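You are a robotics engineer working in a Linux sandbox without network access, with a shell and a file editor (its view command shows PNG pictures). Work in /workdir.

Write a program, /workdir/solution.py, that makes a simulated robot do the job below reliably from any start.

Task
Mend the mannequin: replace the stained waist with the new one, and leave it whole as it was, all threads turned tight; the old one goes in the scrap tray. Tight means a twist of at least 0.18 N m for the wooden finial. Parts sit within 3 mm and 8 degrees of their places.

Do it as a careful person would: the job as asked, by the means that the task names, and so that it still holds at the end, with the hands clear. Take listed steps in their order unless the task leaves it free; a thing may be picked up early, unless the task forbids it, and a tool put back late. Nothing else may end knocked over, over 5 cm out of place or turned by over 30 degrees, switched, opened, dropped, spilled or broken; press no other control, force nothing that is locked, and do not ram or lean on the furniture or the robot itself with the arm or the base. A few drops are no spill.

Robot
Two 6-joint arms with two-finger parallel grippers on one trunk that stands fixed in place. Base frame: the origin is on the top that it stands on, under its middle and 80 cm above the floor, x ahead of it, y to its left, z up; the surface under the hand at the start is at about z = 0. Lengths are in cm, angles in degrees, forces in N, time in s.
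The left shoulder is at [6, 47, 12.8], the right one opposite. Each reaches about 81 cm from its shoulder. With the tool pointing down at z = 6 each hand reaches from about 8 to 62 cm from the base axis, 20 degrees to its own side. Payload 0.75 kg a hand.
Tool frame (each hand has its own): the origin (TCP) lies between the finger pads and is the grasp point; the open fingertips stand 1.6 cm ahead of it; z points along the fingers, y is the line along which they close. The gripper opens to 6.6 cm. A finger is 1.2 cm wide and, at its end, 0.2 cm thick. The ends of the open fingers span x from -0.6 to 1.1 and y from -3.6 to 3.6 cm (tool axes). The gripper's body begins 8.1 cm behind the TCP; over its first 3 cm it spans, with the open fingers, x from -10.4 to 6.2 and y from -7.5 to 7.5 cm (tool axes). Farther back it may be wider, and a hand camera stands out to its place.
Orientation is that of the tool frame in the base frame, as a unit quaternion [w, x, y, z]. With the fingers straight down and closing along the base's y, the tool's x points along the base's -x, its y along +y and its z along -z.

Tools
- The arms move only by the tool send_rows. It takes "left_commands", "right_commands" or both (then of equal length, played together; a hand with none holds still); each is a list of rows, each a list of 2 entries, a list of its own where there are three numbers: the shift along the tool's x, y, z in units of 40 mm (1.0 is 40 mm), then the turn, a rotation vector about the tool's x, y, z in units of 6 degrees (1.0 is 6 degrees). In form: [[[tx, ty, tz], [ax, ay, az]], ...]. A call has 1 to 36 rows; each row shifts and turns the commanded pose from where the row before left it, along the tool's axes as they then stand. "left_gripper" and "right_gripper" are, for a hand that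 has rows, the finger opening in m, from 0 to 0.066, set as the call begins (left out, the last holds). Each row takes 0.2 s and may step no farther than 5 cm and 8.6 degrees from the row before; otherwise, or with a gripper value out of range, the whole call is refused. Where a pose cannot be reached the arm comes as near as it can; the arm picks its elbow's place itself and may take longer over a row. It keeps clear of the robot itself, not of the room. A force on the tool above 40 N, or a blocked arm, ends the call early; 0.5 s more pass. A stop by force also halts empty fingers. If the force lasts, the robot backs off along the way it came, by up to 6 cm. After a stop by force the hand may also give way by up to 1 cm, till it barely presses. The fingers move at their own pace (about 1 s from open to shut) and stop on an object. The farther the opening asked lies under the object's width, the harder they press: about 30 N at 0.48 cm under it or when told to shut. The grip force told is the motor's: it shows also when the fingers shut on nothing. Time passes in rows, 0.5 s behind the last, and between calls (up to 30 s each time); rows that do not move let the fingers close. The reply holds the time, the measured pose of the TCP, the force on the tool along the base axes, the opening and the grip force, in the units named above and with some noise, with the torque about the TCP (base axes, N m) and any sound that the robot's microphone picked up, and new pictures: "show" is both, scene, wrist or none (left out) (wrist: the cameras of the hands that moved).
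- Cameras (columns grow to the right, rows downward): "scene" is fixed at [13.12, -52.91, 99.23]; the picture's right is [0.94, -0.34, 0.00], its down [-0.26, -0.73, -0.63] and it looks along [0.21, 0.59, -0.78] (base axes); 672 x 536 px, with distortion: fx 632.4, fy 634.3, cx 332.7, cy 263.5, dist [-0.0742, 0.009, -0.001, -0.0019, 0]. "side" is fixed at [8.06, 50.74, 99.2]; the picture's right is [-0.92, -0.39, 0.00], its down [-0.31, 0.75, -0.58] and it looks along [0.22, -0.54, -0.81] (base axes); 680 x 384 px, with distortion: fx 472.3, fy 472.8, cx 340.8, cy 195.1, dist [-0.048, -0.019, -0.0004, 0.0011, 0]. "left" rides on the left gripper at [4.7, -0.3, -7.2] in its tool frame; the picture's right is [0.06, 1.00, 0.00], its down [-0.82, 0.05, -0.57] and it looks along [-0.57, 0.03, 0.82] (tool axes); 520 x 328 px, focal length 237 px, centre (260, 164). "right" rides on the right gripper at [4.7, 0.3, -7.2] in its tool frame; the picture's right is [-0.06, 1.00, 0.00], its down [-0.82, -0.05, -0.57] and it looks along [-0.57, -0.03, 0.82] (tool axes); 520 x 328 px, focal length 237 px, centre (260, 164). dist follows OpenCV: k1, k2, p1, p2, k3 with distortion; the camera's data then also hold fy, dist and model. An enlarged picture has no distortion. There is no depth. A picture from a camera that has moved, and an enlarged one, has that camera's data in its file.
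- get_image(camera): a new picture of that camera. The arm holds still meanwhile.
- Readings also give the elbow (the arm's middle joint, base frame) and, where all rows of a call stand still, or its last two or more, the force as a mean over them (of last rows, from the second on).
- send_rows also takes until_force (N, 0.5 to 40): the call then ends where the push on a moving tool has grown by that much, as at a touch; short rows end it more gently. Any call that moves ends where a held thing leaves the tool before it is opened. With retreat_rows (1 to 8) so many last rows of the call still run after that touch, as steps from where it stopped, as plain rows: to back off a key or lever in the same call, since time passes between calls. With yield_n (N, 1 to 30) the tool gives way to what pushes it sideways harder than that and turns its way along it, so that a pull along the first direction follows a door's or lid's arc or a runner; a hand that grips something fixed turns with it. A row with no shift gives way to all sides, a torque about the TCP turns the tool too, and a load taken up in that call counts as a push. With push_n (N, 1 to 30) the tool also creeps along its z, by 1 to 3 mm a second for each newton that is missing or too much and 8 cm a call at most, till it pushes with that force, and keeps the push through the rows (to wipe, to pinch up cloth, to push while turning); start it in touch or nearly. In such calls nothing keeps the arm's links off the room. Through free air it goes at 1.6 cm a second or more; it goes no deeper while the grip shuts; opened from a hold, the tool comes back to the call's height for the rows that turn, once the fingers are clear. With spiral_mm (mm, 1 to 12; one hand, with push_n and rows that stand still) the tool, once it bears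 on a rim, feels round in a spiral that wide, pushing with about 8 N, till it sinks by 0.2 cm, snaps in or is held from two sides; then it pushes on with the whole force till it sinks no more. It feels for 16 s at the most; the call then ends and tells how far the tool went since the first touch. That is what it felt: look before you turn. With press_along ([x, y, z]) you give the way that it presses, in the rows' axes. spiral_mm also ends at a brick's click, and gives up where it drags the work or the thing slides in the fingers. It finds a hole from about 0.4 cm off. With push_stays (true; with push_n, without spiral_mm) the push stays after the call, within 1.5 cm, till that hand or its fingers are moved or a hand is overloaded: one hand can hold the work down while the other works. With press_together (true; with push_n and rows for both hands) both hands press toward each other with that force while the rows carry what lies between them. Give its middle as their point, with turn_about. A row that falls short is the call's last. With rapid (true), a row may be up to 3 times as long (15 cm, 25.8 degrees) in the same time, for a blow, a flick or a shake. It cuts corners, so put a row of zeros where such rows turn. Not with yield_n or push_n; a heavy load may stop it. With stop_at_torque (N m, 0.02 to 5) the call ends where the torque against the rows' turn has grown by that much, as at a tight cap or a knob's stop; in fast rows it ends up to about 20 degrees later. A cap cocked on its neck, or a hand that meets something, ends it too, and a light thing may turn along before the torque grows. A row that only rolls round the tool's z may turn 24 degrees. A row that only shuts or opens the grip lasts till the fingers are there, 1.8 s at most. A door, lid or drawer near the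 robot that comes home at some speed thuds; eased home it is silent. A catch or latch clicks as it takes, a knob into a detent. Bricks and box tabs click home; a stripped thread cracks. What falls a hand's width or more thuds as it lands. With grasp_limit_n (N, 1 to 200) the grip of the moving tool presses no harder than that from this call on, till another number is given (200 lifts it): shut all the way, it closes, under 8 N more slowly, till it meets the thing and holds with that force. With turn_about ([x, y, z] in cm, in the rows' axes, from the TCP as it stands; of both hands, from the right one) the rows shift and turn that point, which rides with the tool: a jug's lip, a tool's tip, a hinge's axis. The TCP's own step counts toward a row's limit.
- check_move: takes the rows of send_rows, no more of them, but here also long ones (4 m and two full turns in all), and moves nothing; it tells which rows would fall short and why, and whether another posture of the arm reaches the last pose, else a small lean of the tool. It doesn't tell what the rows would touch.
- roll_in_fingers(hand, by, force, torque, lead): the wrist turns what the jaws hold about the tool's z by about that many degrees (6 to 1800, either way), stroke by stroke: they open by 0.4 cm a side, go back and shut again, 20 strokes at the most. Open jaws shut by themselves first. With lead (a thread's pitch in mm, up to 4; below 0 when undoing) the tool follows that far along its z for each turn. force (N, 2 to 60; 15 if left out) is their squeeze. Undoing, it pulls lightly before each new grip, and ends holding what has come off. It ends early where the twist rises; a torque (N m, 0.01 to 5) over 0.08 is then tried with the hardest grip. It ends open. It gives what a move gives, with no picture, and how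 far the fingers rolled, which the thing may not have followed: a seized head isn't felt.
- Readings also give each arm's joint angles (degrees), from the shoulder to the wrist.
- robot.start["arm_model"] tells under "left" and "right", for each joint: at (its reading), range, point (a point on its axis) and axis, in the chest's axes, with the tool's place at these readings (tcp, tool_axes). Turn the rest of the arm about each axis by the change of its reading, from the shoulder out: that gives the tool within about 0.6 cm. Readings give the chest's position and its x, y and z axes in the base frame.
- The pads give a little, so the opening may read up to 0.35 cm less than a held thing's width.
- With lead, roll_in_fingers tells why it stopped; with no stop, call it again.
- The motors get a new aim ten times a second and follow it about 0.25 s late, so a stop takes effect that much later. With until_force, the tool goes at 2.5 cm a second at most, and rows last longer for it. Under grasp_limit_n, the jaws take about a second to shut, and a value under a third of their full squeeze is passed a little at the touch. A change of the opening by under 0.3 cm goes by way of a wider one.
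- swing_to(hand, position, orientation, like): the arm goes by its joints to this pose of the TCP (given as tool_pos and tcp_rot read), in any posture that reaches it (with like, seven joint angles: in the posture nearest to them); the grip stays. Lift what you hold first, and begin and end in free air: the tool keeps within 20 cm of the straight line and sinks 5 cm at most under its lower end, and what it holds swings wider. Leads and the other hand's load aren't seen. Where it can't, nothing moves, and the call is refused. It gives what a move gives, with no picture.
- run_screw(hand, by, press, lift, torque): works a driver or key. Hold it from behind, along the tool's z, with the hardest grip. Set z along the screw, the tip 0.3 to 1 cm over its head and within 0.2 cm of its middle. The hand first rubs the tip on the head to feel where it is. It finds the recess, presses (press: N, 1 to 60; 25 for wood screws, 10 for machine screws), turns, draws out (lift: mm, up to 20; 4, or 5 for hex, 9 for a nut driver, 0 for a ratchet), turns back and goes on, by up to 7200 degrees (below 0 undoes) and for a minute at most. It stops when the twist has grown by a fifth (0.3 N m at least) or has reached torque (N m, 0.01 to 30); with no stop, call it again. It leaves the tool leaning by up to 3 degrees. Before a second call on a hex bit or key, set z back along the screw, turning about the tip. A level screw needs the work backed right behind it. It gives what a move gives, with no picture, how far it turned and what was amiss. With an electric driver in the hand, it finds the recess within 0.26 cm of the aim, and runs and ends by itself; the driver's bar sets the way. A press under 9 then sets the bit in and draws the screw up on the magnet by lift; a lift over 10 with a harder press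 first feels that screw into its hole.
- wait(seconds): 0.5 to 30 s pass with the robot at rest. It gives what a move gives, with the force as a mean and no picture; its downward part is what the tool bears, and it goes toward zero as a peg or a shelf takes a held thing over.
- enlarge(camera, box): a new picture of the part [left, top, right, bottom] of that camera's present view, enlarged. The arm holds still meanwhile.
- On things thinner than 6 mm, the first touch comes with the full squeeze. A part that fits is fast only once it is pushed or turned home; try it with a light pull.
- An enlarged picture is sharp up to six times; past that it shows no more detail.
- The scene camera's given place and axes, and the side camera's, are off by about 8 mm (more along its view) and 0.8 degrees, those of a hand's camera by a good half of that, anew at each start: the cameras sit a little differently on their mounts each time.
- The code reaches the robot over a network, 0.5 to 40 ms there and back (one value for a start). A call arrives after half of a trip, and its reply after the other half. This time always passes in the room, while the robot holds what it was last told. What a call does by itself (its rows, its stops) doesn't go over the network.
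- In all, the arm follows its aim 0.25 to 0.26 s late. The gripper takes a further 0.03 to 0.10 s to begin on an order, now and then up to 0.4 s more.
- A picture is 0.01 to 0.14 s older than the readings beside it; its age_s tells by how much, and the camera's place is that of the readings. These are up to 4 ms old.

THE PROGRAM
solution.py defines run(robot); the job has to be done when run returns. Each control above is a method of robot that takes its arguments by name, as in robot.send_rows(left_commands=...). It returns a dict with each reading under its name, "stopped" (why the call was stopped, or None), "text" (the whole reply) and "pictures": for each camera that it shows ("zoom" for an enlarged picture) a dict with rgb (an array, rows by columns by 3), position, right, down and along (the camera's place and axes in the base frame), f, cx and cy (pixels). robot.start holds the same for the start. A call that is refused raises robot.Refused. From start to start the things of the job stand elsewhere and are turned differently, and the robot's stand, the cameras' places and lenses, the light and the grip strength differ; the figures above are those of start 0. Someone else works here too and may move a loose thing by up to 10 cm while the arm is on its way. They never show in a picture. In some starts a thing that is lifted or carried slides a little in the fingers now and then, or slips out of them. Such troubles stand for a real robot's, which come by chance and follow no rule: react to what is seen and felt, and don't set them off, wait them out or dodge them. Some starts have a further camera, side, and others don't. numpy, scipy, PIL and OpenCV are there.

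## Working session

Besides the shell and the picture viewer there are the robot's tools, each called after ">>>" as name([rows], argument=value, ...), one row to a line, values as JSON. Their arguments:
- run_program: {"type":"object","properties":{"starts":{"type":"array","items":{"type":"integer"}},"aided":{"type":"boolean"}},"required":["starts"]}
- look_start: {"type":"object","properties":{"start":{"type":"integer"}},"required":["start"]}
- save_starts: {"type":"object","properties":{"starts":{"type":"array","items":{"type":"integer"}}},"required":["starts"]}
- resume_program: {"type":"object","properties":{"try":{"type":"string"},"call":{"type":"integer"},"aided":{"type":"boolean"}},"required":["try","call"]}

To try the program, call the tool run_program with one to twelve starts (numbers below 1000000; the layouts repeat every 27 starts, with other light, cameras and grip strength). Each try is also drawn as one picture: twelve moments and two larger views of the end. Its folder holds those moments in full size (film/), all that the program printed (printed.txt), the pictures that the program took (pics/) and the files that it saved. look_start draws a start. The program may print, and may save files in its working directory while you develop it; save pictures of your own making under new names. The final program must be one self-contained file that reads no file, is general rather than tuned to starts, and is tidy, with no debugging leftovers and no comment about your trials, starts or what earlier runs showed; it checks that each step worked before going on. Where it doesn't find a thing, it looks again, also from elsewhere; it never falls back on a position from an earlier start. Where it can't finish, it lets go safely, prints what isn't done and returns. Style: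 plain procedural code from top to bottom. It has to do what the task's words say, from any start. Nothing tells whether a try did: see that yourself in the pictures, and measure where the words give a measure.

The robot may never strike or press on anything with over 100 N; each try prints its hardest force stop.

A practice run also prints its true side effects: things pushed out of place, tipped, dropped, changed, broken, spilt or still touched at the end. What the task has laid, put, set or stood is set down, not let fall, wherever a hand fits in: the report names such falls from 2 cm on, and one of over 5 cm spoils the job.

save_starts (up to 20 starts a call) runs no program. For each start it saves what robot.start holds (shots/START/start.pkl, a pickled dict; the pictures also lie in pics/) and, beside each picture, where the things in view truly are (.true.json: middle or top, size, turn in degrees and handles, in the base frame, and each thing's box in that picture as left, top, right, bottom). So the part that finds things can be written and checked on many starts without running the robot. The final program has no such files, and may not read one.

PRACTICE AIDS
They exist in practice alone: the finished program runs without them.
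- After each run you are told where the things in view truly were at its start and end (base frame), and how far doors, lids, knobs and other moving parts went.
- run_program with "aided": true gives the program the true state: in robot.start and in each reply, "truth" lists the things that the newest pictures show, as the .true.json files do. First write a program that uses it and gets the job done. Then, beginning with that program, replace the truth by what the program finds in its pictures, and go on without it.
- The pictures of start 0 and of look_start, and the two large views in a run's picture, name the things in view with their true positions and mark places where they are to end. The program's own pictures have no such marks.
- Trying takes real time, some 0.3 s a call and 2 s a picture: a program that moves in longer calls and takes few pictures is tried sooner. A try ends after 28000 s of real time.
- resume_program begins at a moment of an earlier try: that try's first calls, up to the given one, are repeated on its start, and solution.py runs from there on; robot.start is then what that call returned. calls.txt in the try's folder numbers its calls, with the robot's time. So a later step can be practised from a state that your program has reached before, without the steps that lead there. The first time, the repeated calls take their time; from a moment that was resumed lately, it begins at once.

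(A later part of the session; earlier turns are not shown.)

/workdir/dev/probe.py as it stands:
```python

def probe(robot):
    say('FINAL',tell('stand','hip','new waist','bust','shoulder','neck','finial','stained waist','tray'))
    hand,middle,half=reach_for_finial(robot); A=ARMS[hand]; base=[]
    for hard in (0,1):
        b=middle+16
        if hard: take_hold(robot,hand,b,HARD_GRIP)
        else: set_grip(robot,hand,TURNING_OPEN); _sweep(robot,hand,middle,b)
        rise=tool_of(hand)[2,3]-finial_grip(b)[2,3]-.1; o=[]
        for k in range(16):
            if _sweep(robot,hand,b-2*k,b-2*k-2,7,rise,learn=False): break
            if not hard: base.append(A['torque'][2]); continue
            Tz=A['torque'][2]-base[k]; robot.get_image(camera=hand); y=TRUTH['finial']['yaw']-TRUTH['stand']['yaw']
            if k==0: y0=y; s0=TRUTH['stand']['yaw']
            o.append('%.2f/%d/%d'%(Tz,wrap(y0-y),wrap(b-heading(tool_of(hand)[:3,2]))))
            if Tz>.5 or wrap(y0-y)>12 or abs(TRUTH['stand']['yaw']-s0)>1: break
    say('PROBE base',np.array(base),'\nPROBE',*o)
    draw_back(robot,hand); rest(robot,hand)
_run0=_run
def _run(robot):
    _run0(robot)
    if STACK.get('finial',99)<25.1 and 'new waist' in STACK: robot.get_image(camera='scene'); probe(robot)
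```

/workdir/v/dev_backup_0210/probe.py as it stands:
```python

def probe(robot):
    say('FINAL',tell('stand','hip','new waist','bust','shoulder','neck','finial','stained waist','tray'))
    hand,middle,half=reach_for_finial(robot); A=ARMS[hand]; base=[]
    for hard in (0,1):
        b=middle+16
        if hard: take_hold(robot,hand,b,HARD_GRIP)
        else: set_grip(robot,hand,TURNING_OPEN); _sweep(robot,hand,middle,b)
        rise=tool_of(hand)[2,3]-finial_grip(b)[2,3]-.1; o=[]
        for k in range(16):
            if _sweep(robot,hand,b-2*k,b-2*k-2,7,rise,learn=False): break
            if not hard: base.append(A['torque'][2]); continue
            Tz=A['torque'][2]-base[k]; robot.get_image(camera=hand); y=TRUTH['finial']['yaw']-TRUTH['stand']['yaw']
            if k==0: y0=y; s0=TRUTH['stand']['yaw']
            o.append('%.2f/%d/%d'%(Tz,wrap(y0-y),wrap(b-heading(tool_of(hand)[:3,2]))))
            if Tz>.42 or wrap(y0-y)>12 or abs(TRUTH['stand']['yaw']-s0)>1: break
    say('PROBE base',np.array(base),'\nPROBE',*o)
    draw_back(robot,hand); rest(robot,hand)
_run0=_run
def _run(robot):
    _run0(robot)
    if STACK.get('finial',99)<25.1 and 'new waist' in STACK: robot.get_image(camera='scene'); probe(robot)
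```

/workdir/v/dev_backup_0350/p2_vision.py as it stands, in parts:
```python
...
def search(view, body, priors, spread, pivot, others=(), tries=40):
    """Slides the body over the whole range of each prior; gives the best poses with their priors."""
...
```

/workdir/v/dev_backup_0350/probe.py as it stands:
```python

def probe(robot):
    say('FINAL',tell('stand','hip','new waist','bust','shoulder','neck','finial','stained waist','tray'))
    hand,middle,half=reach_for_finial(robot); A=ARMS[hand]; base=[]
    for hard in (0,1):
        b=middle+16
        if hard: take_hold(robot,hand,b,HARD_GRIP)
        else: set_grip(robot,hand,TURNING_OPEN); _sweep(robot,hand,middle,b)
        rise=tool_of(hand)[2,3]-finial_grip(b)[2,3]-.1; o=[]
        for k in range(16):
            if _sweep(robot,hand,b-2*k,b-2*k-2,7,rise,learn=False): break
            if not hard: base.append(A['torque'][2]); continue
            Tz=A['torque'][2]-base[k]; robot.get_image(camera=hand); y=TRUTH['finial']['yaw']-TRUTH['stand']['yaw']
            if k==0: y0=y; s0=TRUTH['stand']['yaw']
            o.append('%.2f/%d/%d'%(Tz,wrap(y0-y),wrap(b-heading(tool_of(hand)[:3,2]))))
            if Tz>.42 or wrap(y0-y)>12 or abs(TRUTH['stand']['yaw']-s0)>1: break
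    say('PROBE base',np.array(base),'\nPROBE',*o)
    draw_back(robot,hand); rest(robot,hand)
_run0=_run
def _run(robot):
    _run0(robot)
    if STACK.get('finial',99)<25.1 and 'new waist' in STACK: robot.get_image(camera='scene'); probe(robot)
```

>>> resume_program(try="027_start157", call=670, aided=true)

```text
start 157: the program ran to its end; ended at 1458 s after 98 calls; force stops 0; side effects: none; picture: runs/030_start157/film.png
truly, at the start (base frame, cm): mannequin stand middle [24.4, -3.6, 13.0], turned -92.0 degrees; hip section middle [24.4, -3.6, 7.8], turned -92.0 degrees; waist middle [39.2, -5.3, 2.0], turned -90.0 degrees; bust section middle [24.1, -3.6, 17.3], turned -92.0 degrees; shoulder section middle [24.4, -3.6, 21.2], turned -92.0 degrees; neck section middle [24.4, -3.6, 23.7], turned -92.0 degrees; wooden finial middle [24.4, -3.6, 26.5], turned -92.0 degrees; stained waist middle [24.4, -3.6, 12.8], turned -92.0 degrees; scrap tray top [36.0, 18.0, 0.4], turned -90.0 degrees; yellow tailor chalk middle [37.6, -56.2, 0.4], turned -70.0 degrees; green tape measure middle [25.6, -61.0, 0.2], its own corners [[21.7, -54.7, 0.0], [27.1, -51.8, 0.0], [25.3, -52.3, 0.0], [19.9, -55.3, 0.0]], 97% lying open; curved ruler middle [47.7, 42.6, 0.1], turned -97.0 degrees; pattern weight middle [38.0, -68.0, 2.0], turned -90.0 degrees; spare part board middle [35.8, -24.4, 0.7], turned -81.0 degrees; scrap tray middle [36.0, 18.0, 1.5], turned -90.0 degrees; pattern weight middle [40.0, -76.5, 2.0], turned -90.0 degrees
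truly, at the end (base frame, cm): mannequin stand middle [24.4, -3.6, 13.0], turned -92.0 degrees; hip section middle [24.4, -3.6, 7.8], turned -92.0 degrees; waist middle [24.4, -3.6, 12.8], turned -92.0 degrees; bust section middle [24.2, -3.6, 17.3], turned -92.0 degrees; shoulder section middle [24.4, -3.5, 21.2], turned -92.0 degrees; neck section middle [24.4, -3.6, 23.7], turned -93.0 degrees; wooden finial middle [24.4, -3.6, 26.5], turned -161.0 degrees; stained waist middle [36.6, 18.0, 2.4], turned 0.0 degrees; scrap tray top [36.0, 18.0, 0.4], turned -90.0 degrees; yellow tailor chalk middle [37.6, -56.2, 0.4], turned -70.0 degrees; pattern weight middle [38.0, -68.0, 2.0], turned -90.0 degrees; curved ruler middle [47.7, 42.6, 0.1], turned -97.0 degrees; pattern weight middle [51.0, -75.0, 2.0], turned -90.0 degrees; pattern weight middle [40.0, -76.5, 2.0], turned -90.0 degrees; green tape measure middle [25.6, -61.0, 0.2], its own corners [[21.7, -54.7, 0.0], [27.1, -51.8, 0.0], [25.3, -52.3, 0.0], [19.9, -55.3, 0.0]], 97% lying open; spare part board middle [35.8, -24.4, 0.7], turned -81.0 degrees
 0.18/0/1 0.28/0/4 0.32/0/5 0.23/1/7 0.27/1/9 0.14/1/11 0.16/1/13 0.16/1/15 0.09/1/17 0.09/1/18 0.14/1/22 -0.01/1/23 0.07/1/25 0.26/2/27 0.31/2/29 0.36/2/31
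0 | setbacks:
```

>>> resume_program(try="027_start149", call=714, aided=true)

```text
start 149: the program ran to its end; ended at 1474 s after 88 calls; force stops 0; side effects: none; picture: runs/031_start149/film.png
truly, at the start (base frame, cm): mannequin stand middle [32.0, -4.0, 13.0], turned -90.0 degrees; hip section middle [32.0, -4.0, 7.8], turned -90.0 degrees; waist middle [31.3, -15.0, 2.0], turned 0.0 degrees; bust section middle [31.8, -4.0, 17.3], turned -90.0 degrees; shoulder section middle [32.0, -4.0, 21.2], turned -90.0 degrees; neck section middle [32.0, -4.0, 23.7], turned -90.0 degrees; wooden finial middle [32.0, -4.0, 26.5], turned -90.0 degrees; stained waist middle [32.0, -4.0, 12.8], turned -90.0 degrees; scrap tray top [35.3, 17.9, 0.4], turned -91.0 degrees; yellow tailor chalk middle [37.6, -56.2, 0.4], turned -70.0 degrees; curved ruler middle [47.7, 42.6, 0.1], turned -97.0 degrees; green tape measure middle [25.6, -61.0, 0.2], its own corners [[21.7, -54.7, 0.0], [27.1, -51.8, 0.0], [25.3, -52.3, 0.0], [19.9, -55.3, 0.0]], 97% lying open; pattern weight middle [38.0, -68.0, 2.0], turned -90.0 degrees; spare part board middle [36.2, -24.8, 0.7], turned -92.0 degrees; scrap tray middle [35.3, 17.9, 1.5], turned -91.0 degrees; pattern weight middle [40.0, -76.5, 2.0], turned -90.0 degrees
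truly, at the end (base frame, cm): mannequin stand middle [32.0, -4.0, 13.0], turned -91.0 degrees; hip section middle [32.0, -4.0, 7.8], turned -91.0 degrees; waist middle [32.0, -4.0, 12.8], turned -90.0 degrees; bust section middle [31.8, -4.0, 17.3], turned -91.0 degrees; shoulder section middle [32.0, -4.0, 21.2], turned -91.0 degrees; neck section middle [32.0, -4.0, 23.7], turned -91.0 degrees; wooden finial middle [32.0, -4.0, 26.5], turned -86.0 degrees; stained waist middle [35.6, 18.2, 2.4], turned 0.0 degrees; scrap tray top [35.3, 17.9, 0.4], turned -91.0 degrees; yellow tailor chalk middle [37.6, -56.2, 0.4], turned -70.0 degrees; pattern weight middle [38.0, -68.0, 2.0], turned -90.0 degrees; curved ruler middle [47.7, 42.6, 0.1], turned -97.0 degrees; pattern weight middle [51.0, -75.0, 2.0], turned -90.0 degrees; pattern weight middle [40.0, -76.5, 2.0], turned -90.0 degrees; green tape measure middle [25.6, -61.0, 0.2], its own corners [[21.7, -54.7, 0.0], [27.1, -51.8, 0.0], [25.3, -52.3, 0.0], [19.9, -55.3, 0.0]], 97% lying open; spare part board middle [36.2, -24.8, 0.7], turned -92.0 degrees
 0.16/0/1 0.22/0/3 0.29/0/6 0.29/2/7 0.32/3/9 0.37/5/11 0.39/7/13 0.38/9/15 0.37/10/17 0.37/12/19 0.45/13/21
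0 | setbacks:
```

```bash
cd /workdir; for d in runs/019_start* runs/029* runs/030* runs/031*; do echo -n "${d:5} "; grep -h "^PROBE " $d/log.txt | cut -c6-220; done; grep -h ">>" runs/019_*/log.txt runs/029*/log.txt runs/03[01]*/log.txt | cut -c1-150| sed 's/^\[[^]]*\]//' | sort | uniq -c; for d in runs/024_start* runs/026_start*; do echo -n "${d:5} "; awk '/STEP put_on finial/{p=1} p' $d/log.txt | grep "stroke \w* ->\|measure_height \w* finial ->" | tail -9 | sed -E 's/.*stroke \w+ -> \((.)\w+, ([0-9]+).*/\1\2/; s/.*finial \[[^]]*\] y([-0-9]+)\.0.*stand.* y([-0-9]+)\.0.*/(\1,\2)/' | tr '\n' ' '; echo; done
```

```text
019_start113  0.18/0/1 0.11/0/4 0.13/0/5 0.08/0/8 0.06/0/9 0.22/0/11 0.18/1/14 0.29/1/15 0.34/3/17 0.42/4/19 0.35/6/22 0.44/8/23
019_start115  0.28/0/1 0.34/1/3 0.46/2/5
019_start119  0.23/0/2 0.27/1/4 0.34/1/6 0.39/2/8 0.36/3/10 0.45/5/12
019_start121  0.18/0/2 0.28/1/3 0.26/3/6 0.30/4/7 0.30/5/9 0.21/5/11 0.23/5/13 0.22/5/16 0.21/5/17 0.18/6/19 0.17/6/21 0.09/6/23 0.12/6/25 0.06/6/27 0.03/6/29 0.19/6/31
019_start122  0.16/0/2 0.43/1/4
019_start123  0.22/0/2 0.23/0/3 0.10/0/5 0.18/0/8 0.17/0/9 0.16/0/12 0.09/0/13 0.20/0/15 0.05/0/18 0.18/1/19 0.28/1/21 0.21/1/24 0.45/1/25
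019_start124  0.20/0/1 0.30/0/3 0.24/0/5 0.26/1/7 0.14/1/9 0.15/1/12 0.11/1/13 0.07/1/15 0.08/1/17 0.03/1/19 0.19/1/20 0.30/1/23 0.34/1/24 0.42/1/27 0.51/2/29
019_start125 019_start126  0.23/0/0 0.42/0/3 0.28/1/5 0.35/3/7 0.42/4/9 0.35/6/11 0.50/7/14
019_start127  0.13/0/1 0.30/0/2 0.19/0/5 0.23/0/7 0.39/1/9 0.29/2/12 0.36/3/13 0.38/5/15 0.38/7/17 0.40/8/19 0.40/10/21 0.39/12/23 0.46/12/25
019_start128  0.30/0/1 0.31/0/4 0.35/1/6 0.28/1/8 0.29/1/10 0.23/1/12 0.22/2/13 0.06/2/16 0.05/2/18 0.09/2/20 0.07/2/21 0.17/2/24 0.01/2/26 0.18/2/27 0.19/2/29 0.30/2/31
019_start129  0.24/0/1 0.36/0/3 0.38/1/5 0.34/1/7 0.28/1/9 0.28/1/11 0.12/1/14 0.05/1/16 0.08/1/18 -0.01/1/20 0.05/1/22 0.05/1/24 0.14/1/26 0.17/1/27 0.30/2/30 0.29/2/31
029_start152  0.23/0/2 0.22/0/4 0.20/0/6 0.10/0/8 0.15/0/9 0.15/0/12 0.00/0/14 0.10/0/16 0.19/0/18 0.27/0/19 0.37/0/21 0.46/0/24 0.46/1/26 0.52/1/28
030_start157  0.18/0/1 0.28/0/4 0.32/0/5 0.23/1/7 0.27/1/9 0.14/1/11 0.16/1/13 0.16/1/15 0.09/1/17 0.09/1/18 0.14/1/22 -0.01/1/23 0.07/1/25 0.26/2/27 0.31/2/29 0.36/2/31
031_start149  0.16/0/1 0.22/0/3 0.29/0/6 0.29/2/7 0.32/3/9 0.37/5/11 0.39/7/13 0.38/9/15 0.37/10/17 0.37/12/19 0.45/13/21
024_start135 F10 (33,-90) F10 T10 (-99,-90) T200 (-124,-93) T200 (-124,-93) 
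024_start136 F10 (123,-62) F10 T10 (9,-62) T200 (-18,-62) T200 (-18,-62) 
024_start137 F10 (-156,-90) F10 T10 (102,-90) T200 (78,-90) T200 (77,-90) 
024_start138 F10 T10 (103,-77) F200 (85,-77) T200 (85,-77) T200 (84,-77) 
024_start139 (91,-82) T200 (91,-82) F200 (75,-86) T200 (75,-86) T200 (75,-86) 
024_start140 (-111,-90) F10 F10 (25,-90) F10 F10 (157,-90) F10 F10 
024_start141 F10 (-121,-90) F10 T10 (128,-90) T200 (116,-90) T200 (113,-90) 
024_start142 F10 F10 (-39,-90) T10 (-56,-90) T200 (-73,-90) T200 (-75,-90) 
024_start143 F10 T10 (110,-87) F200 (80,-87) T200 (80,-87) T200 (78,-87) 
024_start144 F10 T10 (112,-94) F200 (85,-94) T200 (83,-94) T200 (81,-94) 
024_start145 (16,-87) F200 (-8,-87) F200 (-28,-89) T200 (-28,-89) T200 (-29,-89) 
024_start146 F10 (-98,-63) F10 T10 (152,-63) T200 (130,-63) T200 (128,-63) 
026_start122 F10 (172,-90) F10 T10 (61,-90) T200 (43,-90) T200 (37,-90) 
026_start127 F10 F10 (-49,-109) T10 (-151,-109) T200 (-170,-109) T200 (-170,-109) 
026_start136 F10 T10 (114,-63) F200 (88,-64) T200 (87,-64) T200 (74,-64) 
026_start138 F10 (-105,-77) F10 T10 (139,-77) T200 (126,-77) T200 (124,-77) 
026_start143 F10 T10 (71,-87) F200 (42,-87) T200 (42,-87) T200 (42,-87) 
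026_start145 F10 (-120,-88) F10 T10 (103,-88) T200 (73,-88) T200 (72,-88) 
```

```bash
cd /workdir; cat > dev/t1.py <<'EOF'
import re,glob,sys
for f in sorted(glob.glob('runs/0[0-9][0-9]_start*/log.txt')):
    if not any(f.startswith('runs/'+r) for r in sys.argv[1:]): continue
    t=open(f).read(); 
    if 'STEP put_on finial' not in t: continue
    t=t.split('STEP put_on finial')[1].split('STEP')[0]; out=[]; y=None; sw=None; row=''
    for l in t.split('\n'):
        m=re.search(r'STOPPED stopped in row (\d+).*?([0-9.]+) N m',l)
        if m: row='r'+m[1]
        m=re.search(r'sweep (\S+) t6 (\S+) Tz (\S+) F \[(.*?)\]',l)
        if m: sw=(m[1],m[3])
        m=re.search(r'stroke \w+ -> \((\w)\w+, (\d+)',l)
        if m: out.append('%s%s[%s %s %s]'%(m[1],m[2],sw[0],sw[1],row)); row=''
        m=re.search(r'measure_height \w+ finial ->.*finial \[.*?\] y(\S+) t.*stand.* y(\S+) t',l)
        if m:
            z=float(m[1])-float(m[2])
            if y is not None: out.append('%+d'%((y-z)%360 if (y-z)%360<330 else (y-z)%360-360))
            y=z
    k=[i for i,o in enumerate(out) if '200[' in o]
    if k: print(f[5:17],*out[k[0]-2:])
EOF
python3 dev/t1.py 019 024 025 026; grep -h STOPPED runs/024_start139/log.txt | cut -c1-250
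```

```text
019_start113 T10[-114 -0.12 ] +97 T200[-19 -0.14 ] +17 T200[-18 -0.14 ] +4
019_start115 T10[-19 -0.21 ] +17 T200[-35 -0.22 ] +16 T200[-3 -0.26 ] +2
019_start119 T10[-15 -0.13 ] +4 T200[-3 -0.32 ] +1 T200[-10 -0.12 ] +3
019_start121 T10[-23 -0.2 ] +124 T200[-29 -0.25 ] +17 T200[-3 -0.12 ] +2
019_start122 T10[-30 0.01 ] +1 T200[-39 -0.02 ] +21 T200[-3 -0.27 ] +0
019_start123 T10[-123 -0.13 ] +116 T200[-20 -0.32 ] +16 T200[-27 -0.19 ] +6
019_start124 T10[-6 -0.12 ] +0 F200[-40 0.37 ] +6 T200[-3 -0.11 ] +0 T200[-5 -0.13 ] +0
019_start126 T10[-106 -0.13 ] +95 T200[-36 -0.19 ] +13 T200[-8 -0.06 ] +6
019_start127 T10[-17 -0.08 ] +112 T200[-16 -0.23 ] +15 T200[-13 -0.11 ] +2
019_start128 T10[-20 -0.17 ] +126 T200[-30 -0.1 ] +19 T200[-3 -0.09 ] +1
019_start129 T10[-46 -0.16 ] +133 T200[-32 -0.11 ] +30 T200[-2 -0.02 ] +1
024_start135 T10[-42 -0.18 ] +132 T200[-25 -0.23 ] +22 T200[-3 -0.22 ] +0
024_start136 T10[-58 -0.05 ] +114 T200[-38 0.06 ] +27 T200[-3 -0.12 ] +0
024_start137 T10[-23 -0.2 ] +102 T200[-36 -0.27 ] +24 T200[-2 -0.26 ] +1
024_start138 T10[-37 -0.06 ] +105 F200[-40 0.2 ] +18 T200[-7 -0.16 ] +0 T200[-9 -0.19 ] +1
024_start139 T10[-100 -0.09 ] +100 F200[-39 0.37 ] +23 T200[-5 -0.15 ] +0 F200[-42 0.28 ] +12 T200[-3 -0.41 ] +0 T200[-19 -0.15 ] +0
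024_start141 T10[-34 -0.14 ] +111 T200[-11 -0.25 ] +12 T200[-3 -0.31 ] +3
024_start142 T10[-25 -0.09 ] +17 T200[-34 -0.31 ] +17 T200[-2 -0.27 ] +2
024_start143 T10[-17 -0.07 ] +130 F200[-40 0.42 ] +30 T200[-2 -0.23 ] +0 T200[-10 -0.15 ] +2
024_start144 T10[-25 -0.18 ] +125 F200[-39 0.26 ] +27 T200[-7 -0.08 ] +2 T200[-8 -0.24 ] +2
024_start145 T10[-31 -0.14 ] +133 F200[-40 0.09 ] +24 F200[-40 0.42 ] +18 T200[-3 -0.14 ] +0 T200[-35 -0.02 ] +1
024_start146 T10[-22 -0.16 ] +110 T200[-34 -0.1 ] +22 T200[-3 -0.29 ] +2
025_start136 T10[-45 -0.12 ] +147 T200[-35 -0.19 ] +35 T200[-4 -0.14 ] +1
025_start140 T10[-36 -0.14 ] +124 F200[-40 0.35 ] +39 F200[-41 0.18 ] +13 T200[-15 -0.06 ] +0 T200[-14 -0.27 ] +0
025_start142 T10[-17 -0.07 ] +49 T200[-14 -0.29 ] +0 T200[-13 -0.18 ] +0
026_start122 T10[-29 -0.09 ] +111 T200[-34 -0.27 ] +18 T200[-8 -0.1 ] +6
026_start127 T10[-119 -0.12 ] +102 T200[-20 -0.18 ] +19 T200[-8 -0.19 ] +0
026_start136 T10[-22 -0.12 ] +117 F200[-39 0.27 ] +25 T200[-3 -0.3 ] +1 T200[-19 -0.21 ] +13
026_start138 T10[-35 -0.1 ] +116 T200[-15 -0.18 ] +13 T200[-2 -0.34 ] +2
026_start143 T10[-20 -0.08 ] +132 F200[-39 0.36 ] +29 T200[-2 -0.34 ] +0 T200[-2 -0.33 ] +0
026_start145 T10[-17 -0.15 ] +137 T200[-40 0.05 ] +30 T200[-6 -0.19 ] +1
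[669 t1298]    STOPPED stopped in row 16 (left hand): the torque grew by the amount asked; the commanded pose is now the measured one []
[680 t1320]    STOPPED stopped in row 3 (left hand): the torque grew by the amount asked; the commanded pose is now the measured one []
[689 t1333]    STOPPED stopped in row 3 (left hand): the torque grew by the amount asked; the commanded pose is now the measured one []
[693 t1339]    STOPPED stopped in row 7 (left hand): the torque grew by the amount asked; the commanded pose is now the measured one []
```

```bash
cd /workdir; tail -1 runs/025_start142/calls.txt; tail -1 runs/027_start155/calls.txt
```

```text
698 1321.2 s enlarge
755 1416.9 s enlarge
```

```bash
cd /workdir; ./build.sh; cmp solution.py v/final_027.py && echo same; sed -i 's/if Tz>.5 or/if Tz>.42 or/' dev/probe.py; ./build.sh x.py probe.py
```

```text
same
```

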